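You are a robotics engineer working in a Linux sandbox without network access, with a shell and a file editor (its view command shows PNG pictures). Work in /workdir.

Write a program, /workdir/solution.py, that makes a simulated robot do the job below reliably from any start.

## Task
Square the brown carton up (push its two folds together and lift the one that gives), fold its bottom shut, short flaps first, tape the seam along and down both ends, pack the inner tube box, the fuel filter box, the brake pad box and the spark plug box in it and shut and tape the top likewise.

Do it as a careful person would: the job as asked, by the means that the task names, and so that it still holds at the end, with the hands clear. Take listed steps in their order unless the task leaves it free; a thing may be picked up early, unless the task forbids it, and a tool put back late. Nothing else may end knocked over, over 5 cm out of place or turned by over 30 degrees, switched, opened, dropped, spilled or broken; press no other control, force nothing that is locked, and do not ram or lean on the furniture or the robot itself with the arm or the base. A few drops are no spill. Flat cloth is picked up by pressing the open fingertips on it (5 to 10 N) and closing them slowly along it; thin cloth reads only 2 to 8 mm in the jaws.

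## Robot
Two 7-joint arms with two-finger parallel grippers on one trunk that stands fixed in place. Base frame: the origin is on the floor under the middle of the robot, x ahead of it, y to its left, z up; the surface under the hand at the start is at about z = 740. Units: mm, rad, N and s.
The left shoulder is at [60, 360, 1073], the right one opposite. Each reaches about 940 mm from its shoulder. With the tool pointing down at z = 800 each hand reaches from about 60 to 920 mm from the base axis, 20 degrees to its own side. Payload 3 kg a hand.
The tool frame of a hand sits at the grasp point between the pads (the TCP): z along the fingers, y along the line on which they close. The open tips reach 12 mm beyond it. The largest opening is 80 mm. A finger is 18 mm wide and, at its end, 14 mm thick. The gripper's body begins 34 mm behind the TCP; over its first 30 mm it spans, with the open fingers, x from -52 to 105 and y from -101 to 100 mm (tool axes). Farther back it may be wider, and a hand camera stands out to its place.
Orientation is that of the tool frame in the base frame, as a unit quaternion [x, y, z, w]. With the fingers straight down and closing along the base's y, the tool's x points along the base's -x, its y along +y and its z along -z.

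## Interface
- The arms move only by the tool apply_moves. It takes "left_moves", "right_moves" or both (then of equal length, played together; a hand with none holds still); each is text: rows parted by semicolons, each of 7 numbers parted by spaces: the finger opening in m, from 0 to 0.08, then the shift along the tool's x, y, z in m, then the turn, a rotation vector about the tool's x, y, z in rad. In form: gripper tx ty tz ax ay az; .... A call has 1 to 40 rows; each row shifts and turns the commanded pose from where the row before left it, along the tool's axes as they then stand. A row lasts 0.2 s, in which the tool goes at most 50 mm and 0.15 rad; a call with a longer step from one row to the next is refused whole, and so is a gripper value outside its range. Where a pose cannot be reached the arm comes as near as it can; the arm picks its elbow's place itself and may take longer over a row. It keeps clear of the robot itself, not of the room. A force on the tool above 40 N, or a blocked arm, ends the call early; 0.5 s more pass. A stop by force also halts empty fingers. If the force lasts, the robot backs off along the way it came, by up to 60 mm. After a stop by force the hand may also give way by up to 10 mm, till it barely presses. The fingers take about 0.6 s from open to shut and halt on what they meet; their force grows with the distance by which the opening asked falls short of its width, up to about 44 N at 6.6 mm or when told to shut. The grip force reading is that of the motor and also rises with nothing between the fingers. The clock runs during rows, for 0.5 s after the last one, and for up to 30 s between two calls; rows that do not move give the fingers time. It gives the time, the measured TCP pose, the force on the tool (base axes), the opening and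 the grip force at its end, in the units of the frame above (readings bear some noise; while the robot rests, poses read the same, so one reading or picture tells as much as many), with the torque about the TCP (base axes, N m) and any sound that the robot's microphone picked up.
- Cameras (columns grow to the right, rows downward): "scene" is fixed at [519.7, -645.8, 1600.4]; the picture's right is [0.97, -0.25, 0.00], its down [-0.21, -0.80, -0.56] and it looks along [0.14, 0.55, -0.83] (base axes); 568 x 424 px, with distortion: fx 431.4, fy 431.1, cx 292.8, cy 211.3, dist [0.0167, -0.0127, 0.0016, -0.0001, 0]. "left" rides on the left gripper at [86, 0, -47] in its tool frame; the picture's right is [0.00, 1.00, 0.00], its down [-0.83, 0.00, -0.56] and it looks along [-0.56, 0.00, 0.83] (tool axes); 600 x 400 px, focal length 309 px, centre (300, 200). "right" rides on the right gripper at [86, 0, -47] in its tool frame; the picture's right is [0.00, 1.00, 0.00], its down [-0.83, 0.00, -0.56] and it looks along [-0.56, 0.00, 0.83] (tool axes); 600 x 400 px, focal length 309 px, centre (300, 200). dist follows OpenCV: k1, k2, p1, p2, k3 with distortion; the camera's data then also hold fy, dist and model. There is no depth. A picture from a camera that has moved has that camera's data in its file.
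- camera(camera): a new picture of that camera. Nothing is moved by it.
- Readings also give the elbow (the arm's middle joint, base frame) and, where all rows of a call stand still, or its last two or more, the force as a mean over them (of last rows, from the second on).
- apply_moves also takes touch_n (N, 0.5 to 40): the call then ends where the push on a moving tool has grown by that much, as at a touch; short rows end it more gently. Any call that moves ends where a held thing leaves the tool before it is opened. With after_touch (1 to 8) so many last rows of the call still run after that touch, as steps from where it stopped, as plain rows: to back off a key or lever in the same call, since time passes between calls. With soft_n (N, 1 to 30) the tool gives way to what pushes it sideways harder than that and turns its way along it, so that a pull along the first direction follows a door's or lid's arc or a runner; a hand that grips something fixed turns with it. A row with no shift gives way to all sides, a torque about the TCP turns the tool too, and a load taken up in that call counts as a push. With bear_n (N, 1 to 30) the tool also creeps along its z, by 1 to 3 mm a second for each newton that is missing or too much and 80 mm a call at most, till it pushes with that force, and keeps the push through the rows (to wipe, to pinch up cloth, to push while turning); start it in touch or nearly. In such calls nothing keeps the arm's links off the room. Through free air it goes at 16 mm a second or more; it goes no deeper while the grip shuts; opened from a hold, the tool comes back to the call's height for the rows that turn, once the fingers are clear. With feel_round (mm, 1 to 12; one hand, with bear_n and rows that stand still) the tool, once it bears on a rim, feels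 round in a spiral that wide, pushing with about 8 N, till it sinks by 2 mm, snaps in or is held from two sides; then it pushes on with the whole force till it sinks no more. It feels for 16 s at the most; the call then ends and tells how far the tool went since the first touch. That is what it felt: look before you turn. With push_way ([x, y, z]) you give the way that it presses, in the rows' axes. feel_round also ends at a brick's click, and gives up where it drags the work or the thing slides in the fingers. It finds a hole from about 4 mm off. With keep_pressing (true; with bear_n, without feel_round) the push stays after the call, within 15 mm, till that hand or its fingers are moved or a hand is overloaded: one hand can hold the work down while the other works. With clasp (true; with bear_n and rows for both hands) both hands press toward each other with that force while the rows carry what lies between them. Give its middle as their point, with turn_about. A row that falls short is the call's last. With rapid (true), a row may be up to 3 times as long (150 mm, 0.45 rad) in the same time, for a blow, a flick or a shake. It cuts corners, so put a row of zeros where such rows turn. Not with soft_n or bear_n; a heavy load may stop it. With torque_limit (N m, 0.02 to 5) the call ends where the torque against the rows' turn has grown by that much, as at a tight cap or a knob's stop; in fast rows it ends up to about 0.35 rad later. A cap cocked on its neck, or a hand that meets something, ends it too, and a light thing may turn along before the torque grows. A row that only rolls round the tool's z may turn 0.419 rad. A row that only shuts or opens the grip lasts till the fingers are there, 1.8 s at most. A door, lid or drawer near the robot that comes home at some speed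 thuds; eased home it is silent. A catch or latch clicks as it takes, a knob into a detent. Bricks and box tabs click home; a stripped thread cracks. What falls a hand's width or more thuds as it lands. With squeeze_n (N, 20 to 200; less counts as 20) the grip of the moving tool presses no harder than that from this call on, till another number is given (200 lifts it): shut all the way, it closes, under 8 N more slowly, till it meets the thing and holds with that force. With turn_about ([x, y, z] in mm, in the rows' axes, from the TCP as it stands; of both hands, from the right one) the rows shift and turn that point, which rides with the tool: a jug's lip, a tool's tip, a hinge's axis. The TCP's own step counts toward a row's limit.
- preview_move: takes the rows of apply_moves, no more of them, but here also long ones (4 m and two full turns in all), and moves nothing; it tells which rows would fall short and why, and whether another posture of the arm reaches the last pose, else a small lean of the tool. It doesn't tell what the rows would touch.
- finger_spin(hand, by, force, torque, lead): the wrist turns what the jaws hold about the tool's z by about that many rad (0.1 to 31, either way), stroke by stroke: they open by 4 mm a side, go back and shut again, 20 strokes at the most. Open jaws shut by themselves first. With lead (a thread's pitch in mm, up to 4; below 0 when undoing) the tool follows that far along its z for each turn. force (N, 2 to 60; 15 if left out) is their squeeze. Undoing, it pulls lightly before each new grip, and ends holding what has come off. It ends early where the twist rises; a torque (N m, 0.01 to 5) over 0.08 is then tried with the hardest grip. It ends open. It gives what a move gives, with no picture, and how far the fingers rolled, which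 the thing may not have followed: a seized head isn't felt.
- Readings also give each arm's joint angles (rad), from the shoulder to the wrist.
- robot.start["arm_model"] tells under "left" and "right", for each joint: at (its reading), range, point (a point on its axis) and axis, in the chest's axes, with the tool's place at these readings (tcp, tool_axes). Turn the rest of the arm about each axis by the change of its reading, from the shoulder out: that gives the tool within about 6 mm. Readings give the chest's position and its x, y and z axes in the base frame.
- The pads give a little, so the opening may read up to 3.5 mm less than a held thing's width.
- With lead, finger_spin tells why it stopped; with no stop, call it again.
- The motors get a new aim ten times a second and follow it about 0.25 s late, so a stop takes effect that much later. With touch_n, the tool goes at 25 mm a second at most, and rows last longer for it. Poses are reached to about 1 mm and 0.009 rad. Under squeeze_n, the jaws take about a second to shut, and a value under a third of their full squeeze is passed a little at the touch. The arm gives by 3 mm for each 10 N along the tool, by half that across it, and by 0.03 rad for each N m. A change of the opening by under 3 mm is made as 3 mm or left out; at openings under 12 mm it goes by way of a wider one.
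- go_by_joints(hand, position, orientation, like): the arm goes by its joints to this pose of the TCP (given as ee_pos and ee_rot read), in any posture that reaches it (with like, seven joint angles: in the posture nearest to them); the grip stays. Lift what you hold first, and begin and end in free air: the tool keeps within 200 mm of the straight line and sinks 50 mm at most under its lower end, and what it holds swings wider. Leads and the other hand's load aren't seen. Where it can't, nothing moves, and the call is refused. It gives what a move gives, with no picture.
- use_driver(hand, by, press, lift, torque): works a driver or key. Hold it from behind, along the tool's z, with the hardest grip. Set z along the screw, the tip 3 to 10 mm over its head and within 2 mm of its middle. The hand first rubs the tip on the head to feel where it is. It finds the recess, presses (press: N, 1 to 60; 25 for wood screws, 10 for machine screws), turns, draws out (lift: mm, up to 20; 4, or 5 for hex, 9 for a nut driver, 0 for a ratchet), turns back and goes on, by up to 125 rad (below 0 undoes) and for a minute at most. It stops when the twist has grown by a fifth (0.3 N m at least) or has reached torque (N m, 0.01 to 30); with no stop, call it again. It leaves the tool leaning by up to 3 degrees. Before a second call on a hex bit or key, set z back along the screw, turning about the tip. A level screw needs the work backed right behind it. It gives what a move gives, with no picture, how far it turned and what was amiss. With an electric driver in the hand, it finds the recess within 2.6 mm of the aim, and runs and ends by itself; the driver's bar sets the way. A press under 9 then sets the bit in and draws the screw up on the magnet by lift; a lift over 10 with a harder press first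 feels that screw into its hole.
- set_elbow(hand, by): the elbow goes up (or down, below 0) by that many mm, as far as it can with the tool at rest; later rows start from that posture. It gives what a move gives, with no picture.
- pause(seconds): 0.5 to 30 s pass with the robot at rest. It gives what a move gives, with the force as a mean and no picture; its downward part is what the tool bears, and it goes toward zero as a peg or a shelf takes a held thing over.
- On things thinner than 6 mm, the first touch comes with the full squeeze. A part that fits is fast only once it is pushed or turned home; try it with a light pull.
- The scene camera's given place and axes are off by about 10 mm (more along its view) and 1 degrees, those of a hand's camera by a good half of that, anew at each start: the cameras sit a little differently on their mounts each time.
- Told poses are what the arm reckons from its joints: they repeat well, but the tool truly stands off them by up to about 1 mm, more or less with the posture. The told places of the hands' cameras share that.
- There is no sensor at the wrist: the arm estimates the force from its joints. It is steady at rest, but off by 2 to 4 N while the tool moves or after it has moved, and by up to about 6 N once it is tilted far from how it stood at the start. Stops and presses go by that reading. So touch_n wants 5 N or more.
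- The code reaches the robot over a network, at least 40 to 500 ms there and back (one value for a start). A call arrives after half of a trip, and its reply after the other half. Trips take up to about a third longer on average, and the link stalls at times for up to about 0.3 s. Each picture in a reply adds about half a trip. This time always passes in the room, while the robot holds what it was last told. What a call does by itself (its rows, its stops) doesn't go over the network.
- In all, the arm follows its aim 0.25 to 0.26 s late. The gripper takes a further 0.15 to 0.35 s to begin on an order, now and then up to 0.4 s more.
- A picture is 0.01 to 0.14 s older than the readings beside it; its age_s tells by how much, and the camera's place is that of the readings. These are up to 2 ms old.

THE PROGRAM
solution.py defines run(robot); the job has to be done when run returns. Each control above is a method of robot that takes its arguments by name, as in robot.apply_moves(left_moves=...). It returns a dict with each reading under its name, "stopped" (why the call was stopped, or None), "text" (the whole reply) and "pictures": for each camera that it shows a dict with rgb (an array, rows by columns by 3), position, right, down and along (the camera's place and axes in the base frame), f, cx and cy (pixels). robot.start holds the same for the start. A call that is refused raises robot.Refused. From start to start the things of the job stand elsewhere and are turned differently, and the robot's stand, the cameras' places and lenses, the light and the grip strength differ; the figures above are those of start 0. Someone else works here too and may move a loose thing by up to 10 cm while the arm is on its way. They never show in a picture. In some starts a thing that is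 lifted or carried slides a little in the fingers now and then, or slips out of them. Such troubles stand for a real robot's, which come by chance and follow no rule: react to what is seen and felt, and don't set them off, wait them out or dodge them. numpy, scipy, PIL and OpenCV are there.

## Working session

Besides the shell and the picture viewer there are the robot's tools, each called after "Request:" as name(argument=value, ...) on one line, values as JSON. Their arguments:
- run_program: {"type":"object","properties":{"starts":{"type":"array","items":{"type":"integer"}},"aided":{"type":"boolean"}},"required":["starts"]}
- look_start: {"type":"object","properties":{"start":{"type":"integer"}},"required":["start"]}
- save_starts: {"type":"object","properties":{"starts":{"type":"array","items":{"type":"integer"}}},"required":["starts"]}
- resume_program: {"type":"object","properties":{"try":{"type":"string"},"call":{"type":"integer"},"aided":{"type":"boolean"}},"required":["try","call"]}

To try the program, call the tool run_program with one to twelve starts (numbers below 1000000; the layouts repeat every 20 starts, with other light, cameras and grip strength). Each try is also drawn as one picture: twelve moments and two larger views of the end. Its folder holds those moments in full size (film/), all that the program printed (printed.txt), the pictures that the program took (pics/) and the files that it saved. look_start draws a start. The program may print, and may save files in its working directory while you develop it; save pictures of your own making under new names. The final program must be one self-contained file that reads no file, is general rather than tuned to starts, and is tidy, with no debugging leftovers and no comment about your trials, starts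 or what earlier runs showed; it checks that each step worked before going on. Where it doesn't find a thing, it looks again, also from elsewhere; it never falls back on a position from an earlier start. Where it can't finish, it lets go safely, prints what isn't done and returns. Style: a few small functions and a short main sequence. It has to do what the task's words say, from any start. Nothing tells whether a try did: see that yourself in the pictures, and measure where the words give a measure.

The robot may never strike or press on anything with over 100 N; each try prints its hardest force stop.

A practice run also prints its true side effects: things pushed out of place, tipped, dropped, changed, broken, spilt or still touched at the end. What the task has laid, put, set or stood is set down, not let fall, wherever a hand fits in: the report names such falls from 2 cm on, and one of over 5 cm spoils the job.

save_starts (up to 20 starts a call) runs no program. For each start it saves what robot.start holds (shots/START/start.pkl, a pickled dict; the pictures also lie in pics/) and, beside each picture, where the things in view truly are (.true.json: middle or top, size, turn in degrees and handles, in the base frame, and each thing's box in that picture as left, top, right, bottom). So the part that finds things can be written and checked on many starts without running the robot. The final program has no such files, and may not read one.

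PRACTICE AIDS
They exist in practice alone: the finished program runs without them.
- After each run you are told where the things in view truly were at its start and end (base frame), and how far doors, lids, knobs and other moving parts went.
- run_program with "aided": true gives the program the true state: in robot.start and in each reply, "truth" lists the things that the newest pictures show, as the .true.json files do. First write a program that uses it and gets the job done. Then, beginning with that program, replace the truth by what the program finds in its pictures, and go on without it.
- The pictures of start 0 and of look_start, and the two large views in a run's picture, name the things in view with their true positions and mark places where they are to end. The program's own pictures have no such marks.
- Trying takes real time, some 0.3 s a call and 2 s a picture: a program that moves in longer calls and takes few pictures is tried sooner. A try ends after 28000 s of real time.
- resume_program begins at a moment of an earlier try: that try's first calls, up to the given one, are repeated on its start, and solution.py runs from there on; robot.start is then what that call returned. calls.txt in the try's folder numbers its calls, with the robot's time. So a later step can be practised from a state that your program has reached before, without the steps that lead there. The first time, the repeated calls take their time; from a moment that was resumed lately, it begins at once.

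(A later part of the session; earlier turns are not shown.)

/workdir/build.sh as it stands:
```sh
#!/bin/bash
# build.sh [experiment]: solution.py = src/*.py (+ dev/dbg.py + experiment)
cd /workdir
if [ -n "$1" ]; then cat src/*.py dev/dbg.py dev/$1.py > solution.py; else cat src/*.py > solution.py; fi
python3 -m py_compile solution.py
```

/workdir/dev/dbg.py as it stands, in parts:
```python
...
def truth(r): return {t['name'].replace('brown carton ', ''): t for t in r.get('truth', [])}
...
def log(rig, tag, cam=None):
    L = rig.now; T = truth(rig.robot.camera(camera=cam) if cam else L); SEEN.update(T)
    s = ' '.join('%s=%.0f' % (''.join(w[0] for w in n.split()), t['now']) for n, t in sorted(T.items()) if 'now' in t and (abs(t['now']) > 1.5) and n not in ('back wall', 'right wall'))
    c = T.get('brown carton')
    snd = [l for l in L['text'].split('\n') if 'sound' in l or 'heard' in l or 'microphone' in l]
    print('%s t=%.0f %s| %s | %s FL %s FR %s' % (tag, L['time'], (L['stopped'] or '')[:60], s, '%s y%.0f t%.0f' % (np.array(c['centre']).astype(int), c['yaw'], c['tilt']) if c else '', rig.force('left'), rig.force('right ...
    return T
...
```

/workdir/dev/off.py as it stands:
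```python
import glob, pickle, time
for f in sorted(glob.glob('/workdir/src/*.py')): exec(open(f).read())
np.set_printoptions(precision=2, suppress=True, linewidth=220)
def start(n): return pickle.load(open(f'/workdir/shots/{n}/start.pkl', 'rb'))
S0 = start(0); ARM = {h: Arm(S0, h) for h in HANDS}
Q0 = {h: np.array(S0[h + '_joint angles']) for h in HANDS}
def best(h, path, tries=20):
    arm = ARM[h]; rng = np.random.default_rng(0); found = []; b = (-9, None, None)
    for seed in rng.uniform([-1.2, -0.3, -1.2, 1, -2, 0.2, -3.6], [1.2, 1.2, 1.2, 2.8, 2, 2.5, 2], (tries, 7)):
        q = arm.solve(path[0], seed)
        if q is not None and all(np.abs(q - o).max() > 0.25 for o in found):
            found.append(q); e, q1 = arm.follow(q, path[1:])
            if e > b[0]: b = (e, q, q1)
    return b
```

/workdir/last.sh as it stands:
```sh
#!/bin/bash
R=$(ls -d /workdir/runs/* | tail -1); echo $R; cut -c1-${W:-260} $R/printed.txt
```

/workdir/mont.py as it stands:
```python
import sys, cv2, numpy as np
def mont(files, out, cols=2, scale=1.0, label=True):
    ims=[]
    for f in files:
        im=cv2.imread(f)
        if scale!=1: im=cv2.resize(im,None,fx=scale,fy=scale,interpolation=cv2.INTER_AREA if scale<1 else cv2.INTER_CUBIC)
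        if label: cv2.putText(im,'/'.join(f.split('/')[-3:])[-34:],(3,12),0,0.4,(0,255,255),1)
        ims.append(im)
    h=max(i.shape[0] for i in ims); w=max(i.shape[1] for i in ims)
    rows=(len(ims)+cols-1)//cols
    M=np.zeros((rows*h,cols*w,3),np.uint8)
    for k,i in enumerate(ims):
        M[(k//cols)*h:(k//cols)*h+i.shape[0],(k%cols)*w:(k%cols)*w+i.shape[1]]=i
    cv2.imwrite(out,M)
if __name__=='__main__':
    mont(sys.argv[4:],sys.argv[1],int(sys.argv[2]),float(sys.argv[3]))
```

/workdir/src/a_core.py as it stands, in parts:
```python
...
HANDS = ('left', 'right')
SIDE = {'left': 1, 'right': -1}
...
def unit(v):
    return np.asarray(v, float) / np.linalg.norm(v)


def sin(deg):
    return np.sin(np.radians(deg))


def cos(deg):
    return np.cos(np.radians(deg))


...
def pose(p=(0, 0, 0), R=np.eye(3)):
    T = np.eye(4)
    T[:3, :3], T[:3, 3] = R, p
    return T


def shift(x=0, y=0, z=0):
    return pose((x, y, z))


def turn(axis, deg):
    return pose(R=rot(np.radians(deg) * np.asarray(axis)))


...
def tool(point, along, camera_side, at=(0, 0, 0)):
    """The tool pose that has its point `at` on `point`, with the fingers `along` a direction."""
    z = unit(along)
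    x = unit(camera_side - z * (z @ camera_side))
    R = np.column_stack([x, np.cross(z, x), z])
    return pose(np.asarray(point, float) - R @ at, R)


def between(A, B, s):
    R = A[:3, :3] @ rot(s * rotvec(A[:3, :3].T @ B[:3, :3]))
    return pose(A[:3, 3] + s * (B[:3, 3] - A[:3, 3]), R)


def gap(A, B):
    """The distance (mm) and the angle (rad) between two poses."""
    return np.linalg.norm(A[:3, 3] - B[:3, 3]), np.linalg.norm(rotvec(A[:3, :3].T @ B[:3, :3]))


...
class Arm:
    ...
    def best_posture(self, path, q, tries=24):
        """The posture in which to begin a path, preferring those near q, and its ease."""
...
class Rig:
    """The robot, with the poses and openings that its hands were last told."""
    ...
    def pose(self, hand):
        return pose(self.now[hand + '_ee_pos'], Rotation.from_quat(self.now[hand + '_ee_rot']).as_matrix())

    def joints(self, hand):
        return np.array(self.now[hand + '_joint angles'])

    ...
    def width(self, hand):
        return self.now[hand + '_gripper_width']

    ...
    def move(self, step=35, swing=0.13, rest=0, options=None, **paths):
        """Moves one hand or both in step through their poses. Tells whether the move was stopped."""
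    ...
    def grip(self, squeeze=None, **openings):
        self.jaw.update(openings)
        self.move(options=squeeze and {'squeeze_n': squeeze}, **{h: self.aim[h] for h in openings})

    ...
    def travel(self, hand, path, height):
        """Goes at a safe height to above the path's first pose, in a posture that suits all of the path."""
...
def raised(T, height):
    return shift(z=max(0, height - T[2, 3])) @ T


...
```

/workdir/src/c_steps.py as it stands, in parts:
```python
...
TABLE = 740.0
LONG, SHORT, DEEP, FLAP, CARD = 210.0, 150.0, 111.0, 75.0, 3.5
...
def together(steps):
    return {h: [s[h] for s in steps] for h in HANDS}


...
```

```bash
cd /workdir && grep -n "camera\|go_by" runs/045_start12/calls.txt | tail; tail -16 runs/045_start12/calls.txt
cat >> dev/dbg.py <<'EOF'
def true_place(rig):
    c = truth(rig.robot.camera(camera='scene'))['brown carton']
    return pose((*c['centre'][:2], TABLE)) @ turn(Z, (c['yaw'] + 45) % 90 - 45) @ shift(y=-76.75)
EOF
cat > dev/e10.py <<'EOF'
HELD = shift(-42, -17, -2) @ tool((0, 0, 0), -Z, -X)
def cp(middle, spot, squeeze, lean, rise=14):
    top = X * sin(lean) + Z * cos(lean)
    return {h: middle @ tool((spot[0], s * (SHORT / 2 + CARD - squeeze), spot[1]), -s * Y * cos(rise) - top * sin(rise),
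                             top, at=(9, 0, 12)) for h, s in SIDE.items()}
def flip(rig, here, there, h0, h1, spot, lean):
    def K(a, lift): return between(here, there, a / 90) @ shift(z=h0 * cos(a) + h1 * sin(a) + lift) @ turn(Y, a)
    def H(K, sq): return cp(K, spot, sq, lean)
    way = [K(0, 12)] + [K(a, 12) for a in range(10, 91, 10)] + [K(90, 1)]
    rig.jaw.update(left=44, right=44)
    for h in HANDS: rig.travel(h, [H(K(0, 0), -30)[h]] + [H(k, 4)[h] for k in way], TABLE + 300)
    rig.move(**H(K(0, 0), -30)); log(rig, 'beside')
    rig.move(step=10, **H(K(0, 0), -2)); rig.move(step=3, **H(K(0, 0), 4)); log(rig, 'squeeze')
    rig.move(step=15, swing=0.08, options={'clasp': True, 'bear_n': 14}, **together([H(k, 4) for k in way])); log(rig, 'turned')
    rig.move(step=5, **together([H(K(90, 1), sq) for sq in (-4, -25)])); log(rig, 'off')
    rig.move(**{h: raised(rig.aim[h], TABLE + 300) for h in HANDS}); log(rig, 'up', 'scene')
def run(robot):
    rig = Rig(robot); rig.jaw.update(right=0, left=80)
    gun = pose((673, -565, 769)) @ turn(Z, 20)
    rig.travel('right', [shift(z=100) @ gun @ HELD, gun @ HELD], TABLE + 300)
    rig.move(right=shift(z=20) @ gun @ HELD); rig.move(step=6, right=shift(z=1) @ gun @ HELD); log(rig, 'gun down')
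    rig.grip(right=60); rig.move(right=shift(z=250) @ gun @ HELD)
    W = pose((580, -235, TABLE))
    flip(rig, true_place(rig), W, 130.5, 108.5, (-30, 20), -58)
    flip(rig, true_place(rig), W, 108.5, 59, (-30, 55), -75)
    print(true_place(rig))
EOF
./build.sh e10
```

```text
52:52 92.3 s camera
54:54 95.8 s go_by_joints
57:57 102.6 s camera
64:64 108.6 s camera
75:75 128.8 s camera
86:86 151.6 s camera
163:163 260.0 s go_by_joints
165:165 261.1 s camera
168:168 266.5 s camera
171:171 272.0 s camera
156 245.5 s apply_moves
157 246.5 s apply_moves
158 247.9 s apply_moves
159 250.7 s apply_moves
160 252.1 s apply_moves
161 254.2 s apply_moves
162 255.6 s apply_moves
163 260.0 s go_by_joints
164 261.0 s apply_moves
165 261.1 s camera
166 265.4 s apply_moves
167 266.4 s apply_moves
168 266.5 s camera
169 270.9 s apply_moves
170 271.9 s apply_moves
171 272.0 s camera
```

Request:
resume_program(try="045_start12", call=161, aided=true)

```text
start 12: the program ran to its end; ended at 314 s after 29 calls; force stops 0; side effects: none; picture: runs/046_start12/film.png
truly, at the start (base frame, mm): brown carton middle [626.0, -163.0, 742.0], turned -88.0 degrees; inner tube box middle [749.0, 35.0, 762.0], turned 157.0 degrees; brown carton inside top [577.0, -165.0, 818.0], turned -88.0 degrees; fuel filter box middle [789.0, 131.0, 760.0], turned 7.0 degrees; brake pad box middle [557.0, 145.0, 751.0], turned -106.0 degrees; spark plug box middle [561.0, 24.0, 753.0], turned 146.0 degrees; brown carton back bottom flap middle [537.0, -316.0, 751.0], turned to 0.0 degrees (shut 90.0, open 0.0); brown carton right bottom flap middle [542.0, -346.0, 744.0], turned to -0.0 degrees (shut 90.0, open 0.0); brown carton back wall middle [631.0, -313.0, 751.0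], turned to 178.0 degrees (shut 90.0, open 0.0); brown carton right wall middle [632.0, -344.0, 744.0], turned to 2.0 degrees (shut 90.0, open 0.0); brown carton front bottom flap middle [532.0, -167.0, 742.0], turned to 0.0 degrees (shut 90.0, open 0.0); brown carton back top flap middle [725.0, -310.0, 751.0], turned to 0.0 degrees (shut 90.0, open 0.0); brown carton right top flap middle [722.0, -340.0, 744.0], turned to -0.0 degrees (shut 90.0, open 0.0); brown carton left bottom flap middle [535.0, -136.0, 748.0], turned to 0.0 degrees (shut 90.0, open 0.0); brown carton left wall middle [625.0, -133.0, 748.0], turned to 2.0 degrees (shut 90.0, open 0.0); blue tape gun middle [673.0, -565.0, 769.0], turned 20.0 degrees
truly, at the end (base frame, mm): brown carton middle [582.0, -158.0, 797.0], turned -3.0 degrees; inner tube box middle [749.0, 35.0, 762.0], turned 157.0 degrees; brown carton inside top [579.0, -235.0, 748.0], turned -3.0 degrees; fuel filter box middle [789.0, 131.0, 760.0], turned 7.0 degrees; brake pad box middle [557.0, 145.0, 751.0], turned -106.0 degrees; spark plug box middle [561.0, 24.0, 753.0], turned 146.0 degrees; brown carton front top flap middle [582.0, -159.0, 891.0], turned to 0.9 degrees (shut 90.0, open 0.0); brown carton back top flap middle [580.0, -311.0, 891.0], turned to 1.0 degrees (shut 90.0, open 0.0); brown carton right top flap middle [688.0, -240.0, 887.0], turned to 0.0 degrees (shut 90.0, open 0.0); brown carton left top flap middle [474.0, -230.0, 887.0], turned to 0.1 degrees (shut 90.0, open 0.0); brown carton back wall middle [580.0, -312.0, 797.0], turned to 91.8 degrees (shut 90.0, open 0.0); brown carton right wall middle [688.0, -240.0, 797.0], turned to 88.2 degrees (shut 90.0, open 0.0); brown carton left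 wall middle [474.0, -230.0, 797.0], turned to 88.2 degrees (shut 90.0, open 0.0); brown carton front bottom flap middle [581.0, -196.0, 742.0], turned to 90.3 degrees (shut 90.0, open 0.0); brown carton back bottom flap middle [582.0, -274.0, 742.0], turned to 90.3 degrees (shut 90.0, open 0.0); brown carton right bottom flap middle [650.0, -239.0, 746.0], turned to 90.0 degrees (shut 90.0, open 0.0)
truly, parts that move: brown carton back bottom flap turns from 90 (shut) to 0 (open) degrees: 0 at the start, 0 to 90.3 on the way, 90.3 at the end; brown carton right bottom flap turns from 90 (shut) to 0 (open) degrees: -0 at the start, -0 to 90 on the way, 90 at the end; brown carton back wall turns from 90 (shut) to 0 (open) degrees: 178 at the start, 91.8 to 178 on the way, 91.8 at the end; brown carton right wall turns from 90 (shut) to 0 (open) degrees: 2 at the start, 2 to 88.2 on the way, 88.2 at the end; brown carton front bottom flap turns from 90 (shut) to 0 (open) degrees: 0 at the start, 0 to 90.3 on the way, 90.3 at the end; brown carton back top flap turns from 90 (shut) to 0 (open) degrees: 0 at the start, 0 to 1 on the way, 1 at the end; brown carton right top flap turns from 90 (shut) to 0 (open) degrees: -0 at the start, -0 to -0 on the way, 0 at the end; brown carton left bottom flap turns from 90 (shut) to 0 (open) degrees: 0 at the start, 0 to 90.3 on the way, 90 at the end
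      travel right ease 0.41 best -9.00 None
gun down t=262 | bbf=90 fbf=90 ftf=2 lbf=90 lw=88 | [ 583 -168  871] y-175 t90 FL [ 0.6  0.2 -1.6] FR [ 1.2 -1.  -3.5]
      travel left ease 0.05 best 0.64 [-0.4  0.7  1.2  2.   2.2  0.4 -0.9]
      travel right ease 0.04 best 0.47 [ 1.6 -0.7 -1.9  2.2  0.8  1.2 -0.1]
beside t=278 | bbf=90 fbf=90 ftf=2 | [ 583 -168  871] y-175 t90 FL [ 1.  -0.6 -2.5] FR [2.5 2.4 0.7]
squeeze t=280 | bbf=90 fbf=90 | [ 584 -169  871] y-175 t90 FL [-0.9  7.9 -1.3] FR [ 2.3 -6.1  1.1]
turned t=287 | bbf=90 fbf=90 | [ 584 -158  849] y-82 t91 FL [ 0.9 14.8 -0.1] FR [  3.1 -13.3   0. ]
off t=289 | bbf=90 fbf=90 | [ 582 -156  849] y-91 t92 FL [ 2.8  0.1 -3.1] FR [0.6 2.5 1. ]
up t=290 | bbf=90 fbf=90 | [ 582 -156  849] y-91 t92 FL [ 1.9 -0.2 -2.7] FR [ 2.1  2.4 -0.1]
      travel left ease 0.55 best -9.00 None
      travel right ease 0.38 best 0.66 [ 0.8  0.5 -1.3  2.3  1.6  2.  -0.7]
beside t=301 | bbf=90 fbf=90 | [ 582 -156  849] y-91 t92 FL [ 2.1  0.4 -1.2] FR [ 0.7  2.1 -0.6]
squeeze t=303 | bbf=90 fbf=90 | [ 583 -156  849] y-92 t91 FL [-0.3 12.9  2.1] FR [ 2.3 -9.3  1.2]
turned t=309 | bbf=90 fbf=90 | [ 583 -159  800] y-2 t91 FL [-3.  16.  -1.6] FR [  4.7 -13.1   3.6]
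off t=311 | bbf=90 fbf=90 | [ 582 -158  797] y-3 t90 FL [ 1.7 -0.4 -2.9] FR [0.6 3.5 0.6]
up t=313 | bbf=90 fbf=90 lw=88 | [ 582 -158  797] y-3 t90 FL [ 0.6 -0.8 -3.5] FR [1.3 2.5 0.2]
[[   1.     0.1    0.   578. ]
 [  -0.1    1.     0.  -234.6]
 [   0.     0.     1.   740. ]
 [   0.     0.     0.     1. ]]
```

```bash
cd /workdir
tail -2 runs/046_start12/calls.txt; cat > dev/e11.py <<'EOF'
ITEMS = [((749, 35), 157, (105, 50, 44), -25), ((789, 131), 7, (75, 42, 40), 27), ((557, 145), -106, (80, 52, 22), -76), ((561, 24), 146, (88, 28, 26), 75)]
def run(robot):
    rig = Rig(robot)
    C = pose((581, -235, TABLE)) @ turn(Z, -3)
    rig.travel('right', [tool((480, -520, TABLE + 300), -Z, -X)], TABLE + 300)
    for xy, yaw, size, x in ITEMS:
        put = C @ tool((x, 0, 156), -Z, Y)
        ways = [pose((*xy, TABLE + size[2] - 6)) @ turn(Z, yaw + k) @ tool((0, 0, 0), -Z, -X) for k in (0, 180)]
        take = min(ways, key=lambda T: gap(T, put)[1])
        rig.jaw['left'] = min(80, size[1] + 26)
        rig.travel('left', [take, raised(take, TABLE + 260), raised(put, TABLE + 260), put], TABLE + 260)
        rig.move(left=shift(z=30) @ take); rig.move(step=12, left=take)
        rig.grip(20, left=0); print(rig.width('left'), rig.now['left_grasp_force'])
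        rig.move(left=[raised(take, TABLE + 260), raised(put, TABLE + 260), put]); log(rig, 'over')
        rig.grip(left=size[1] + 12); log(rig, 'open')
        rig.move(left=raised(put, TABLE + 260))
    robot.camera(camera='left')
EOF
./build.sh e11
```

```text
189 313.5 s camera
190 313.6 s camera
```

```bash
cd /workdir && tail -20 solution.py | head -8
```

```text
def true_place(rig):
    c = truth(rig.robot.camera(camera='scene'))['brown carton']
    return pose((*c['centre'][:2], TABLE)) @ turn(Z, (c['yaw'] + 45) % 90 - 45) @ shift(y=-76.75)
ITEMS = [((749, 35), 157, (105, 50, 44), -25), ((789, 131), 7, (75, 42, 40), 27), ((557, 145), -106, (80, 52, 22), -76), ((561, 24), 146, (88, 28, 26), 75)]
def run(robot):
    rig = Rig(robot)
    C = pose((581, -235, TABLE)) @ turn(Z, -3)
    rig.travel('right', [tool((480, -520, TABLE + 300), -Z, -X)], TABLE + 300)
```

Request:
resume_program(try="046_start12", call=190, aided=true)

```text
start 12: the program crashed; ended at 335 s after 9 calls; force stops 0; side effects: pc inner tube box was dropped, not set down; inner tube box was let fall 11 cm into its place; picture: runs/047_start12/film.png
truly, at the start (base frame, mm): brown carton middle [626.0, -163.0, 742.0], turned -88.0 degrees; inner tube box middle [749.0, 35.0, 762.0], turned 157.0 degrees; brown carton inside top [577.0, -165.0, 818.0], turned -88.0 degrees; fuel filter box middle [789.0, 131.0, 760.0], turned 7.0 degrees; brake pad box middle [557.0, 145.0, 751.0], turned -106.0 degrees; spark plug box middle [561.0, 24.0, 753.0], turned 146.0 degrees; brown carton back bottom flap middle [537.0, -316.0, 751.0], turned to 0.0 degrees (shut 90.0, open 0.0); brown carton right bottom flap middle [542.0, -346.0, 744.0], turned to -0.0 degrees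 (shut 90.0, open 0.0); brown carton back wall middle [631.0, -313.0, 751.0], turned to 178.0 degrees (shut 90.0, open 0.0); brown carton right wall middle [632.0, -344.0, 744.0], turned to 2.0 degrees (shut 90.0, open 0.0); brown carton front bottom flap middle [532.0, -167.0, 742.0], turned to 0.0 degrees (shut 90.0, open 0.0); brown carton back top flap middle [725.0, -310.0, 751.0], turned to 0.0 degrees (shut 90.0, open 0.0); brown carton right top flap middle [722.0, -340.0, 744.0], turned to -0.0 degrees (shut 90.0, open 0.0); brown carton left bottom flap middle [535.0, -136.0, 748.0], turned to 0.0 degrees (shut 90.0, open 0.0); brown carton left wall middle [625.0, -133.0, 748.0], turned to 2.0 degrees (shut 90.0, open 0.0); blue tape gun middle [673.0, -565.0, 769.0], turned 20.0 degrees
truly, at the end (base frame, mm): brown carton middle [583.0, -158.0, 797.0], turned -3.0 degrees; inner tube box middle [564.0, -233.0, 768.0], turned 89.0 degrees; fuel filter box middle [789.0, 131.0, 760.0], turned 7.0 degrees; brake pad box middle [557.0, 145.0, 751.0], turned -106.0 degrees; brown carton front top flap middle [583.0, -159.0, 891.0], turned to 0.9 degrees (shut 90.0, open 0.0); brown carton back top flap middle [581.0, -311.0, 891.0], turned to 1.0 degrees (shut 90.0, open 0.0); brown carton left top flap middle [475.0, -230.0, 887.0], turned to 0.1 degrees (shut 90.0, open 0.0); brown carton right top flap middle [689.0, -240.0, 887.0], turned to 0.0 degrees (shut 90.0, open 0.0); brown carton left wall middle [475.0, -230.0, 797.0], turned to 88.2 degrees (shut 90.0, open 0.0); brown carton back wall middle [581.0, -312.0, 797.0], turned to 91.8 degrees (shut 90.0, open 0.0); brown carton right wall middle [689.0, -240.0, 797.0], turned to 88.2 degrees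 (shut 90.0, open 0.0); brown carton left bottom flap middle [514.0, -231.0, 746.0], turned to 89.9 degrees (shut 90.0, open 0.0); brown carton front bottom flap middle [582.0, -196.0, 742.0], turned to 90.2 degrees (shut 90.0, open 0.0); brown carton back bottom flap middle [583.0, -274.0, 742.0], turned to 90.2 degrees (shut 90.0, open 0.0); blue tape gun middle [674.0, -566.0, 769.0], turned 20.0 degrees; leaflet middle [965.0, -202.0, 873.0], turned -82.0 degrees
truly, parts that move: brown carton back bottom flap turns from 90 (shut) to 0 (open) degrees: 0 at the start, 0 to 90.3 on the way, 90.2 at the end; brown carton right bottom flap turns from 90 (shut) to 0 (open) degrees: -0 at the start, -0 to 90 on the way, 90 at the end; brown carton back wall turns from 90 (shut) to 0 (open) degrees: 178 at the start, 91.8 to 178 on the way, 91.8 at the end; brown carton right wall turns from 90 (shut) to 0 (open) degrees: 2 at the start, 2 to 88.2 on the way, 88.2 at the end; brown carton front bottom flap turns from 90 (shut) to 0 (open) degrees: 0 at the start, 0 to 90.3 on the way, 90.2 at the end; brown carton back top flap turns from 90 (shut) to 0 (open) degrees: 0 at the start, 0 to 1 on the way, 1 at the end; brown carton right top flap turns from 90 (shut) to 0 (open) degrees: -0 at the start, -0 to -0 on the way, 0 at the end; brown carton left bottom flap turns from 90 (shut) to 0 (open) degrees: 0 at the start, 0 to 90 on the way, 89.9 at the end
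      travel right ease 0.62 best -9.00 None
      travel left ease 0.19 best 0.45 [ 0.   0.9  0.7  1.1 -0.6  1.4  0.3]
49.3 16.9
over t=333 | bbf=90 fbf=90 lw=88 | [ 582 -158  797] y-3 t90 FL [-0.4  0.  -1.5] FR [-0.7 -0.4  0.3]
open t=334 | bbf=90 fbf=90 lw=88 | [ 583 -158  797] y-3 t90 FL [ 0.1 -0.6  0.6] FR [-0.8 -0.5  0.6] heard: thud
      travel left ease -9.00 best -9.00 [-0.2  1.   1.   1.  -0.8  1.4 -2.4]
Traceback (most recent call last):
  File "solution.py", line 328, in run
    rig.travel('left', [take, raised(take, TABLE + 260), raised(put, TABLE + 260), put], TABLE + 260)
    ~~~~~~~~~~^^^^^^^^^^^^^^^^^^^^^^^^^^^^^^^^^^^^^^^^^^^^^^^^^^^^^^^^^^^^^^^^^^^^^^^^^^^^^^^^^^^^^^^
  File "solution.py", line 240, in travel
    raise Trouble('the %s arm does not reach' % hand)
<run_path>.Trouble: the left arm does not reach
```

```bash
cd /workdir
cat > dev/e11.py <<'EOF'
ITEMS = [((749, 35), 157, (105, 50, 44)), ((789, 131), 7, (75, 42, 40)), ((557, 145), -106, (80, 52, 22)), ((561, 24), 146, (88, 28, 26))]
def run(robot):
    rig = Rig(robot)
    C = pose((581, -235, TABLE)) @ turn(Z, -3)
    def S(a, r=58, lean=15, up=0):
        return {h: C @ tool((0, s * (75 + r * sin(a)), 112.5 + r * cos(a) + up), -Z * cos(lean) - s * Y * sin(lean), s * Y, at=(9, 0, 12)) for h, s in SIDE.items()}
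    rig.jaw.update(left=60, right=60)
    for h in HANDS: rig.travel(h, [S(-8, up=50)[h], S(-8)[h], S(90)[h]], TABLE + 260)
    rig.move(**S(-8)); log(rig, 'in')
    for top in (60, 90, 110):
        for a in range(0 if top == 60 else 20, top + 1, 10):
            rig.move(step=12, **S(a, 58, 15 if a < 30 else 5))
        log(rig, 'spread %d' % top)
        rig.move(step=15, **together([S(a, 58, 10) for a in range(top - 10, 5, -15)])); log(rig, 'rest')
    rig.move(**S(10, up=60)); log(rig, 'up', 'scene')
EOF
./build.sh e11
```

```text
(no output)
```

Request:
resume_program(try="046_start12", call=190, aided=true)

```text
start 12: the program ran to its end; ended at 355 s after 35 calls; force stops 0; side effects: none; picture: runs/048_start12/film.png
truly, at the start (base frame, mm): brown carton middle [626.0, -163.0, 742.0], turned -88.0 degrees; inner tube box middle [749.0, 35.0, 762.0], turned 157.0 degrees; brown carton inside top [577.0, -165.0, 818.0], turned -88.0 degrees; fuel filter box middle [789.0, 131.0, 760.0], turned 7.0 degrees; brake pad box middle [557.0, 145.0, 751.0], turned -106.0 degrees; spark plug box middle [561.0, 24.0, 753.0], turned 146.0 degrees; brown carton back bottom flap middle [537.0, -316.0, 751.0], turned to 0.0 degrees (shut 90.0, open 0.0); brown carton right bottom flap middle [542.0, -346.0, 744.0], turned to -0.0 degrees (shut 90.0, open 0.0); brown carton back wall middle [631.0, -313.0, 751.0], turned to 178.0 degrees (shut 90.0, open 0.0); brown carton right wall middle [632.0, -344.0, 744.0], turned to 2.0 degrees (shut 90.0, open 0.0); brown carton front bottom flap middle [532.0, -167.0, 742.0], turned to 0.0 degrees (shut 90.0, open 0.0); brown carton back top flap middle [725.0, -310.0, 751.0], turned to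 0.0 degrees (shut 90.0, open 0.0); brown carton right top flap middle [722.0, -340.0, 744.0], turned to -0.0 degrees (shut 90.0, open 0.0); brown carton left bottom flap middle [535.0, -136.0, 748.0], turned to 0.0 degrees (shut 90.0, open 0.0); brown carton left wall middle [625.0, -133.0, 748.0], turned to 2.0 degrees (shut 90.0, open 0.0); blue tape gun middle [673.0, -565.0, 769.0], turned 20.0 degrees
truly, at the end (base frame, mm): brown carton middle [582.0, -157.0, 797.0], turned -3.0 degrees; inner tube box middle [749.0, 35.0, 762.0], turned 157.0 degrees; brown carton inside top [578.0, -234.0, 748.0], turned -3.0 degrees; fuel filter box middle [789.0, 131.0, 760.0], turned 7.0 degrees; brown carton back top flap middle [577.0, -344.0, 873.0], turned to -59.0 degrees (shut 90.0, open 0.0); brown carton front top flap middle [584.0, -125.0, 873.0], turned to -59.0 degrees (shut 90.0, open 0.0); brown carton right top flap middle [687.0, -239.0, 887.0], turned to 0.0 degrees (shut 90.0, open 0.0); brown carton left top flap middle [474.0, -229.0, 887.0], turned to 0.1 degrees (shut 90.0, open 0.0); brown carton back wall middle [579.0, -311.0, 797.0], turned to 91.8 degrees (shut 90.0, open 0.0); brown carton right wall middle [687.0, -240.0, 797.0], turned to 88.2 degrees (shut 90.0, open 0.0); brown carton left wall middle [474.0, -229.0, 797.0], turned to 88.2 degrees (shut 90.0, open 0.0); brown carton back bottom flap middle [581.0, -273.0, 742.0], turned to 90.2 degrees (shut 90.0, open 0.0); brown carton front bottom flap middle [580.0, -195.0, 742.0], turned to 90.2 degrees (shut 90.0, open 0.0); brown carton right bottom flap middle [649.0, -239.0, 746.0], turned to 89.9 degrees (shut 90.0, open 0.0); brown carton left bottom flap middle [512.0, -229.0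, 746.0], turned to 89.9 degrees (shut 90.0, open 0.0); blue tape gun middle [674.0, -566.0, 769.0], turned 20.0 degrees
truly, parts that move: brown carton back bottom flap turns from 90 (shut) to 0 (open) degrees: 0 at the start, 0 to 90.3 on the way, 90.2 at the end; brown carton right bottom flap turns from 90 (shut) to 0 (open) degrees: -0 at the start, -0 to 90 on the way, 89.9 at the end; brown carton back wall turns from 90 (shut) to 0 (open) degrees: 178 at the start, 91.8 to 178 on the way, 91.8 at the end; brown carton right wall turns from 90 (shut) to 0 (open) degrees: 2 at the start, 2 to 88.2 on the way, 88.2 at the end; brown carton front bottom flap turns from 90 (shut) to 0 (open) degrees: 0 at the start, 0 to 90.3 on the way, 90.2 at the end; brown carton back top flap turns from 90 (shut) to 0 (open) degrees: 0 at the start, -116.8 to 1 on the way, -59 at the end; brown carton right top flap turns from 90 (shut) to 0 (open) degrees: -0 at the start, -0 to -0 on the way, 0 at the end; brown carton left bottom flap turns from 90 (shut) to 0 (open) degrees: 0 at the start, 0 to 90 on the way, 89.9 at the end
      travel left ease -9.00 best 0.80 [ 0.1  0.8  0.9  1.4 -0.6  1.  -0.6]
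      travel right ease -9.00 best 0.73 [ 1.   0.  -0.9  2.3  0.3  0.9 -1.7]
in t=325 | bbf=90 fbf=90 lw=88 rbf=90 | [ 582 -158  797] y-3 t90 FL [-1.3 -0.8  0.9] FR [-0.7  0.3  1.7]
spread 60 t=331 | bbf=90 btf=-60 fbf=90 ftf=-58 lbf=90 lw=88 | [ 582 -158  797] y-3 t90 FL [-3.6 -5.3  4.8] FR [1.9 2.  5.5]
rest t=332 | bbf=90 btf=-28 fbf=90 ftf=-27 lbf=90 lw=88 | [ 583 -158  797] y-3 t90 FL [-0.3 -1.  -0.3] FR [ 0.5 -0.8  0.1]
spread 90 t=339 | bbf=90 btf=-91 fbf=90 ftf=-91 lbf=90 lw=88 | [ 583 -157  797] y-3 t90 FL [-2.2 -2.6  3.6] FR [0.5 1.  5.9]
rest t=342 | bbf=90 btf=-45 fbf=90 ftf=-45 lbf=90 lw=88 | [ 583 -157  797] y-3 t90 FL [-2.3 -1.7 -0.6] FR [ 0.8 -0.3  0.8]
spread 110 t=351 | bbf=90 btf=-117 fbf=90 ftf=-117 lbf=90 lw=88 | [ 582 -157  797] y-3 t90 FL [-3.4  0.8  6.5] FR [-0.3  0.1  7.7]
rest t=354 | bbf=90 btf=-59 fbf=90 ftf=-59 lbf=90 lw=88 | [ 582 -157  797] y-3 t90 FL [-0.4 -0.5  0.4] FR [0.3 0.  0.1]
up t=355 | bbf=90 btf=-59 fbf=90 ftf=-59 lw=88 rbf=90 | [ 582 -157  797] y-3 t90 FL [-0.5 -0.6 -1.5] FR [-0.6 -0.1 -0.3]
```

```bash
cd /workdir && grep -n "" runs/048_start12/calls.txt | tail -3; cat > dev/e11.py <<'EOF'
ITEMS = [((749, 35), 157, (105, 50, 44)), ((789, 131), 7, (75, 42, 40)), ((557, 145), -106, (80, 52, 22)), ((561, 24), 146, (88, 28, 26))]
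def run(robot):
    rig = Rig(robot)
    C = pose((580, -234, TABLE)) @ turn(Z, -3)
    rig.travel('right', [tool((480, -560, TABLE + 300), -Z, -X)], TABLE + 300)
    for k, tilt, inset, cam, x, z in ((0, 30, (10, 8), 1, 8, 81), (1, 0, (10, 0), -1, 36, 81), (3, 0, (20, 2), 1, 9, 81), (2, 0, (12, 2), -1, 36, 81)):
        xy, yaw, size = ITEMS[k]
        put = C @ tool((x, 0, z), -Z, -X)
        grip = tool((-size[0] / 2 + inset[0], 0, size[2] - inset[1]), X * sin(tilt) - Z * cos(tilt), cam * X)
        ways = [pose((*xy, TABLE)) @ turn(Z, yaw + k) @ grip for k in (0, 180)]
        def path(take): return [take, raised(take, TABLE + 290), raised(put, TABLE + 290), put]
        es = [rig.arm['left'].best_posture(path(T), rig.joints('left'), 12)[1] for T in ways]; print(es)
        take = ways[np.argmax(es)]
        rig.jaw['left'] = min(80, size[1] + 26)
        try: rig.travel('left', path(take), TABLE + 290)
        except Trouble as e: print(e); continue
        rig.move(left=shift(z=30) @ take); rig.move(step=12, left=take)
        rig.grip(20, left=0); print(rig.width('left'), rig.now['left_grasp_force'])
        rig.move(left=[raised(take, TABLE + 290), raised(put, TABLE + 290), shift(z=60) @ put]); log(rig, 'over')
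        for dz in (30, 15, 6, 0):
            rig.move(step=8, left=shift(z=dz) @ put); T = log(rig, 'down %d' % dz)
        print([(n, t['centre']) for n, t in T.items() if 'box' in n], rig.pose('left')[2, 3] - TABLE)
        rig.grip(left=size[1] + 12); T = log(rig, 'open')
        rig.move(left=raised(put, TABLE + 290)); T = log(rig, 'up', 'left')
        print([(n, t['centre']) for n, t in T.items() if 'box' in n])
EOF
./build.sh e11
```

```text
223:223 354.1 s apply_moves
224:224 355.1 s apply_moves
225:225 355.2 s camera
```

Request:
resume_program(try="048_start12", call=225, aided=true)

```text
start 12: the program ran to its end; ended at 359 s after 1 calls; force stops 0; side effects: none; picture: runs/049_start12/film.png
truly, at the start (base frame, mm): brown carton middle [626.0, -163.0, 742.0], turned -88.0 degrees; inner tube box middle [749.0, 35.0, 762.0], turned 157.0 degrees; brown carton inside top [577.0, -165.0, 818.0], turned -88.0 degrees; fuel filter box middle [789.0, 131.0, 760.0], turned 7.0 degrees; brake pad box middle [557.0, 145.0, 751.0], turned -106.0 degrees; spark plug box middle [561.0, 24.0, 753.0], turned 146.0 degrees; brown carton back bottom flap middle [537.0, -316.0, 751.0], turned to 0.0 degrees (shut 90.0, open 0.0); brown carton right bottom flap middle [542.0, -346.0, 744.0], turned to -0.0 degrees (shut 90.0, open 0.0); brown carton back wall middle [631.0, -313.0, 751.0], turned to 178.0 degrees (shut 90.0, open 0.0); brown carton right wall middle [632.0, -344.0, 744.0], turned to 2.0 degrees (shut 90.0, open 0.0); brown carton front bottom flap middle [532.0, -167.0, 742.0], turned to 0.0 degrees (shut 90.0, open 0.0); brown carton back top flap middle [725.0, -310.0, 751.0], turned to 0.0 degrees (shut 90.0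, open 0.0); brown carton right top flap middle [722.0, -340.0, 744.0], turned to -0.0 degrees (shut 90.0, open 0.0); brown carton left bottom flap middle [535.0, -136.0, 748.0], turned to 0.0 degrees (shut 90.0, open 0.0); brown carton left wall middle [625.0, -133.0, 748.0], turned to 2.0 degrees (shut 90.0, open 0.0); blue tape gun middle [673.0, -565.0, 769.0], turned 20.0 degrees
truly, at the end (base frame, mm): brown carton middle [582.0, -157.0, 797.0], turned -3.0 degrees; inner tube box middle [749.0, 35.0, 762.0], turned 157.0 degrees; brown carton inside top [578.0, -234.0, 748.0], turned -3.0 degrees; fuel filter box middle [789.0, 131.0, 760.0], turned 7.0 degrees; brake pad box middle [557.0, 145.0, 751.0], turned -106.0 degrees; brown carton front top flap middle [584.0, -125.0, 873.0], turned to -59.0 degrees (shut 90.0, open 0.0); brown carton right top flap middle [687.0, -239.0, 887.0], turned to 0.0 degrees (shut 90.0, open 0.0); brown carton left top flap middle [474.0, -229.0, 887.0], turned to 0.1 degrees (shut 90.0, open 0.0); brown carton back top flap middle [577.0, -344.0, 873.0], turned to -59.0 degrees (shut 90.0, open 0.0); brown carton right wall middle [687.0, -240.0, 797.0], turned to 88.2 degrees (shut 90.0, open 0.0); brown carton left wall middle [474.0, -229.0, 797.0], turned to 88.2 degrees (shut 90.0, open 0.0); brown carton back wall middle [579.0, -311.0, 797.0], turned to 91.8 degrees (shut 90.0, open 0.0); brown carton front bottom flap middle [580.0, -195.0, 742.0], turned to 90.2 degrees (shut 90.0, open 0.0); brown carton right bottom flap middle [649.0, -239.0, 746.0], turned to 89.9 degrees (shut 90.0, open 0.0); brown carton left bottom flap middle [512.0, -229.0, 746.0], turned to 89.9 degrees (shut 90.0, open 0.0); brown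 carton back bottom flap middle [581.0, -273.0, 742.0], turned to 90.2 degrees (shut 90.0, open 0.0)
truly, parts that move: brown carton back bottom flap turns from 90 (shut) to 0 (open) degrees: 0 at the start, 0 to 90.3 on the way, 90.2 at the end; brown carton right bottom flap turns from 90 (shut) to 0 (open) degrees: -0 at the start, -0 to 90 on the way, 89.9 at the end; brown carton back wall turns from 90 (shut) to 0 (open) degrees: 178 at the start, 91.8 to 178 on the way, 91.8 at the end; brown carton right wall turns from 90 (shut) to 0 (open) degrees: 2 at the start, 2 to 88.2 on the way, 88.2 at the end; brown carton front bottom flap turns from 90 (shut) to 0 (open) degrees: 0 at the start, 0 to 90.3 on the way, 90.2 at the end; brown carton back top flap turns from 90 (shut) to 0 (open) degrees: 0 at the start, -116.8 to 1 on the way, -59 at the end; brown carton right top flap turns from 90 (shut) to 0 (open) degrees: -0 at the start, -0 to -0 on the way, 0 at the end; brown carton left bottom flap turns from 90 (shut) to 0 (open) degrees: 0 at the start, 0 to 90 on the way, 89.9 at the end
      travel right ease 0.63 best -9.00 None
[-9.0, -9.0]
      travel left ease -9.00 best -9.00 None
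the left arm does not reach
[-9.0, -9.0]
      travel left ease -9.00 best -9.00 [-0.   0.7  0.5  1.2 -0.3  1.3  0.6]
the left arm does not reach
[-9.0, -9.0]
      travel left ease -9.00 best -9.00 [-0.1  0.4  0.8  1.8 -0.3  1.1  0.2]
the left arm does not reach
[-9.0, -9.0]
      travel left ease -9.00 best -9.00 [-0.3  0.   0.7  2.2 -0.   1.  -1.5]
the left arm does not reach
```

```bash
cd /workdir && ./last.sh | head -24; R=$(ls -d runs/* | tail -1); python3 mont.py v/a.png 2 1 $R/pics/*_left.png
```

```text
/workdir/runs/049_start12
      travel right ease 0.63 best -9.00 None
[-9.0, -9.0]
      travel left ease -9.00 best -9.00 None
the left arm does not reach
[-9.0, -9.0]
      travel left ease -9.00 best -9.00 [-0.   0.7  0.5  1.2 -0.3  1.3  0.6]
the left arm does not reach
[-9.0, -9.0]
      travel left ease -9.00 best -9.00 [-0.1  0.4  0.8  1.8 -0.3  1.1  0.2]
the left arm does not reach
[-9.0, -9.0]
      travel left ease -9.00 best -9.00 [-0.3  0.   0.7  2.2 -0.   1.  -1.5]
the left arm does not reach[ WARN:0@0.012] global loadsave.cpp:275 findDecoder imread_('runs/049_start12/pics/*_left.png'): can't open/read file: check file path/integrity
Traceback (most recent call last):
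  File "/workdir/mont.py", line 16, in <module>
    mont(sys.argv[4:],sys.argv[1],int(sys.argv[2]),float(sys.argv[3]))
    ~~~~^^^^^^^^^^^^^^^^^^^^^^^^^^^^^^^^^^^^^^^^^^^^^^^^^^^^^^^^^^^^^^
  File "/workdir/mont.py", line 9, in mont
    h=max(i.shape[0] for i in ims); w=max(i.shape[1] for i in ims)
  File "/workdir/mont.py", line 9, in <genexpr>
    h=max(i.shape[0] for i in ims); w=max(i.shape[1] for i in ims)
          ^^^^^^^
AttributeError: 'NoneType' object has no attribute 'shape'
```

View /workdir/v/a.png

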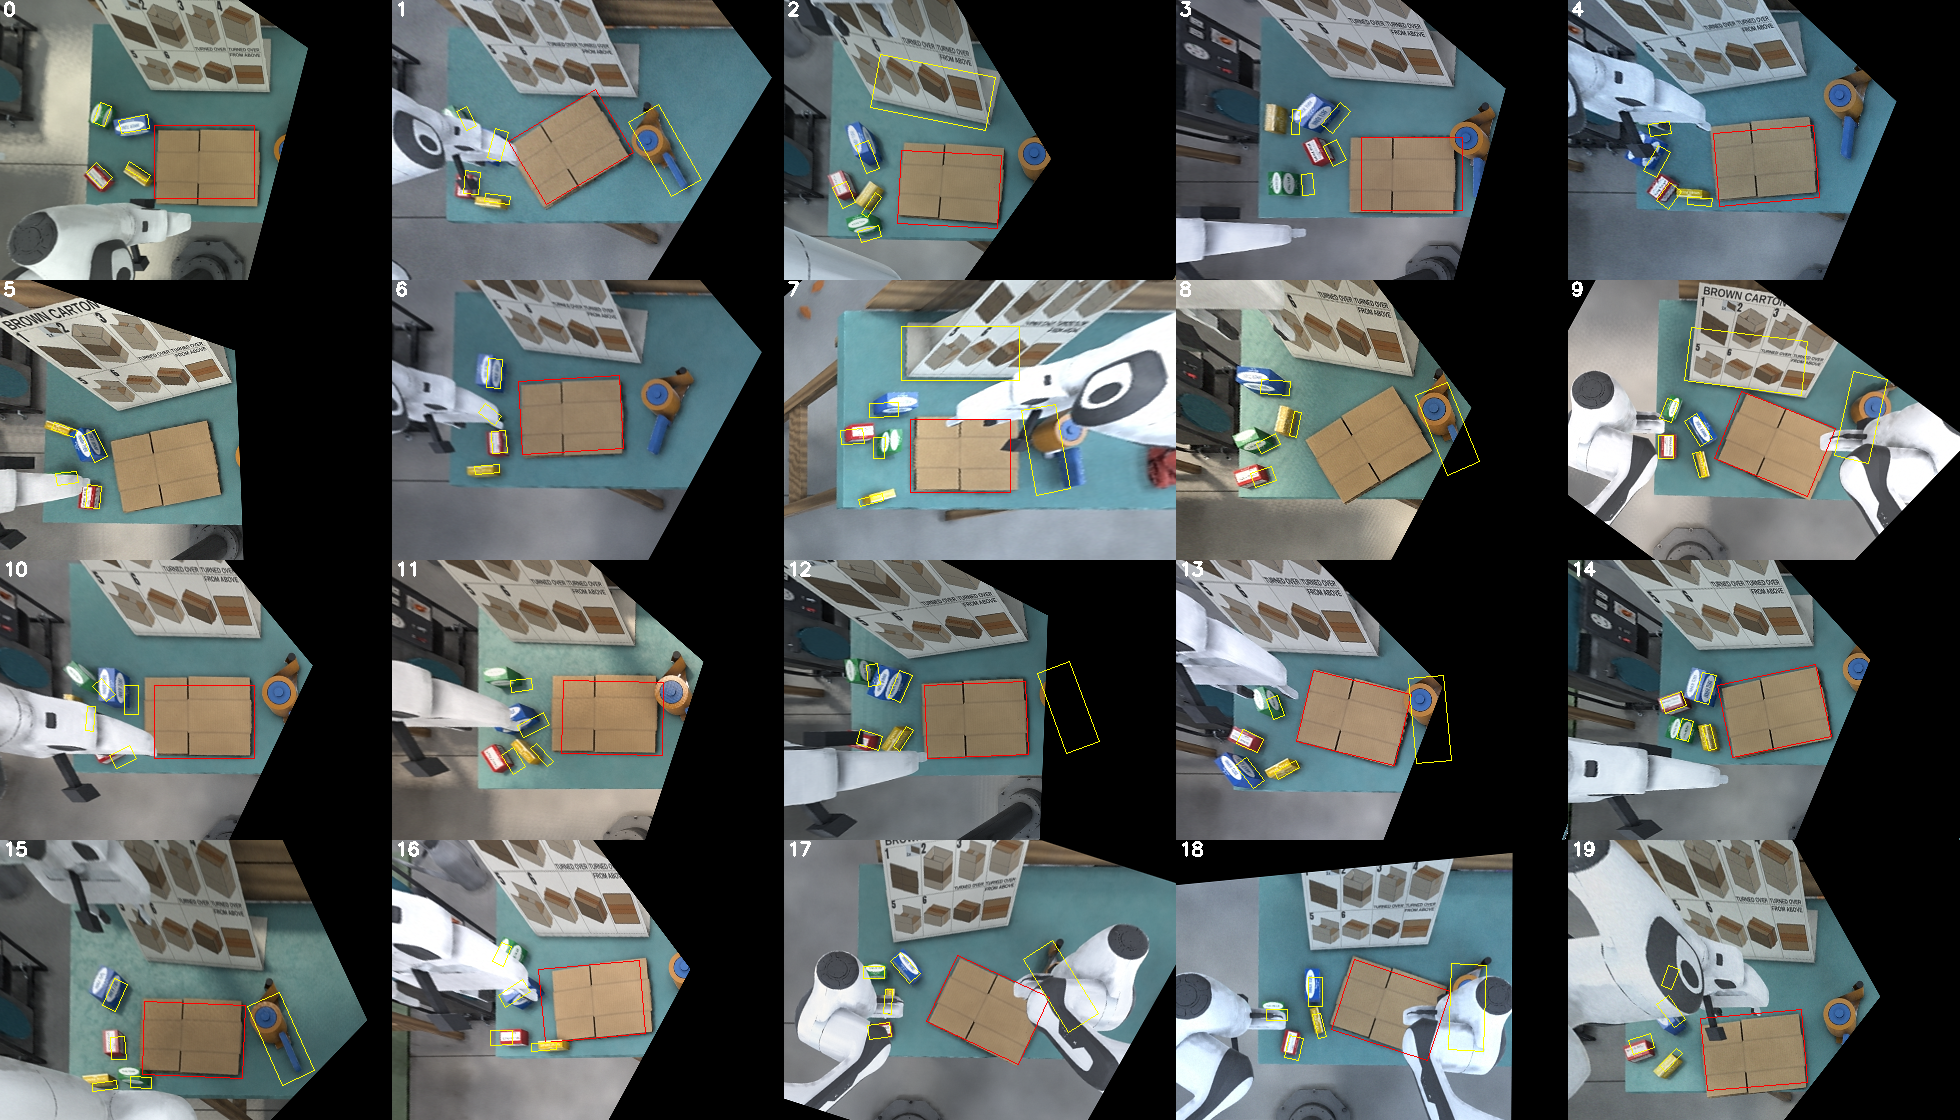

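```bash
cd /workdir && cat > dev/m2.py <<'EOF'
exec(open('/workdir/dev/off.py').read())
from multiprocessing import Pool
def job(k):
    x,y=k; o=[]
    for z,lean in ((81,0),(150,0),(235,0),(235,10),(235,20),(300,20)):
        T=tool((x,y,TABLE+z),-Z*cos(lean)+unit((x-60,y-360,0))*sin(lean),-X)
        o.append(max(-1,best('left',[T],10)[0]))
    return k,np.array(o)
with Pool(2) as P:
    for k,o in P.map(job,[(x,y) for x in (480,540,590) for y in (-180,-220,-260,-300)]): print(k,int(np.hypot(k[0]-60,k[1]-360)),o)
EOF
python3 dev/m2.py
```

```text
(480, -180) 684 [0.5  0.46 0.61 0.67 0.64 0.79]
(480, -220) 716 [0.5  0.41 0.5  0.5  0.59 0.68]
(480, -260) 748 [0.35 0.44 0.47 0.49 0.59 0.66]
(480, -300) 782 [0.26 0.34 0.31 0.48 0.57 0.58]
(540, -180) 722 [0.59 0.44 0.48 0.55 0.59 0.75]
(540, -220) 752 [0.34 0.4  0.46 0.48 0.51 0.74]
(540, -260) 784 [0.27 0.32 0.38 0.45 0.67 0.67]
(540, -300) 816 [-1.   -1.   -1.    0.39  0.52  0.51]
(590, -180) 756 [0.56 0.61 0.51 0.56 0.56 0.8 ]
(590, -220) 785 [0.33 0.36 0.44 0.45 0.48 0.76]
(590, -260) 815 [-1.   -1.   -1.    0.41  0.44  0.6 ]
(590, -300) 846 [-1.   -1.   -1.   -1.    0.41  0.39]
```

```bash
cd /workdir && grep -n "camera" runs/046_start12/calls.txt | tail -6; python3 - <<'EOF'
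s=open('dev/e10.py').read()
s=s[:s.index('def run(robot)')]+'''
ITEMS = [((749, 35), 157, (105, 50, 44)), ((789, 131), 7, (75, 42, 40)), ((557, 145), -106, (80, 52, 22)), ((561, 24), 146, (88, 28, 26))]
def spread(rig, C):
    def S(a, r=58, lean=15, up=0):
        return {h: C @ tool((0, s * (75 + r * sin(a)), 112.5 + r * cos(a) + up), -Z * cos(lean) - s * Y * sin(lean), s * Y, at=(9, 0, 12)) for h, s in SIDE.items()}
    rig.jaw.update(left=60, right=60)
    for h in HANDS: rig.travel(h, [S(-8, up=50)[h], S(-8)[h], S(90)[h]], TABLE + 260)
    rig.move(**S(-8)); log(rig, 'in')
    rig.move(step=15, **together([S(a, 58, 15 if a < 30 else 5) for a in list(range(0, 111, 10)) + [90, 70, 50, 35]] + [S(35, up=90)])); log(rig, 'spread', 'scene')
def run(robot):
    rig = Rig(robot)
    flip(rig, true_place(rig), pose((550, -215, TABLE)), 108.5, 59, (-30, 55), -75)
    spread(rig, true_place(rig))
    C = true_place(rig)
    rig.travel('right', [tool((480, -560, TABLE + 300), -Z, -X)], TABLE + 300)
    for k, tilt, inset, x, y in ((0, 30, (10, 8), 25, -15), (1, 0, (30, 0), 12, 35), (2, 0, (25, 2), 15, -15), (3, 0, (30, 2), 15, 35)):
        xy, yaw, size = ITEMS[k]
        put = C @ tool((x, y, 81), -Z, -X)
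        grip = tool((-size[0] / 2 + inset[0], 0, size[2] - inset[1]), X * sin(tilt) - Z * cos(tilt), X)
        ways = [pose((*xy, TABLE)) @ turn(Z, yaw + k) @ grip for k in (0, 180)]
        def path(take): return [take, raised(take, TABLE + 150), raised(shift(y=180) @ put, TABLE + 240), raised(put, TABLE + 240), put]
        es = [rig.arm['left'].best_posture(path(T), rig.joints('left'), 12)[1] for T in ways]; print(es)
        take = ways[np.argmax(es)]
        rig.jaw['left'] = min(80, size[1] + 26)
        try: rig.travel('left', path(take), TABLE + 220)
        except Trouble as e: print(e); continue
        rig.move(left=shift(z=30) @ take); rig.move(step=12, left=take)
        rig.grip(20, left=0); print(rig.width('left'), rig.now['left_grasp_force'])
        rig.move(left=path(take)[1:-1] + [shift(z=60) @ put]); log(rig, 'over')
        for dz in (30, 15, 6, 0):
            rig.move(step=8, left=shift(z=dz) @ put); T = log(rig, 'down %d' % dz)
        print([(n, t['centre']) for n, t in T.items() if 'box' in n], rig.pose('left')[2, 3] - TABLE)
        rig.grip(left=size[1] + 12); T = log(rig, 'open')
        rig.move(left=raised(put, TABLE + 240)); T = log(rig, 'up', 'left')
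        print([(n, t['centre']) for n, t in T.items() if 'box' in n])
        rig.move(left=path(take)[2])
'''
open('dev/e11.py','w').write(s)
EOF
./build.sh e11
```

```text
86:86 151.6 s camera
167:167 265.4 s camera
178:178 290.6 s camera
179:179 290.7 s camera
189:189 313.5 s camera
190:190 313.6 s camera
```

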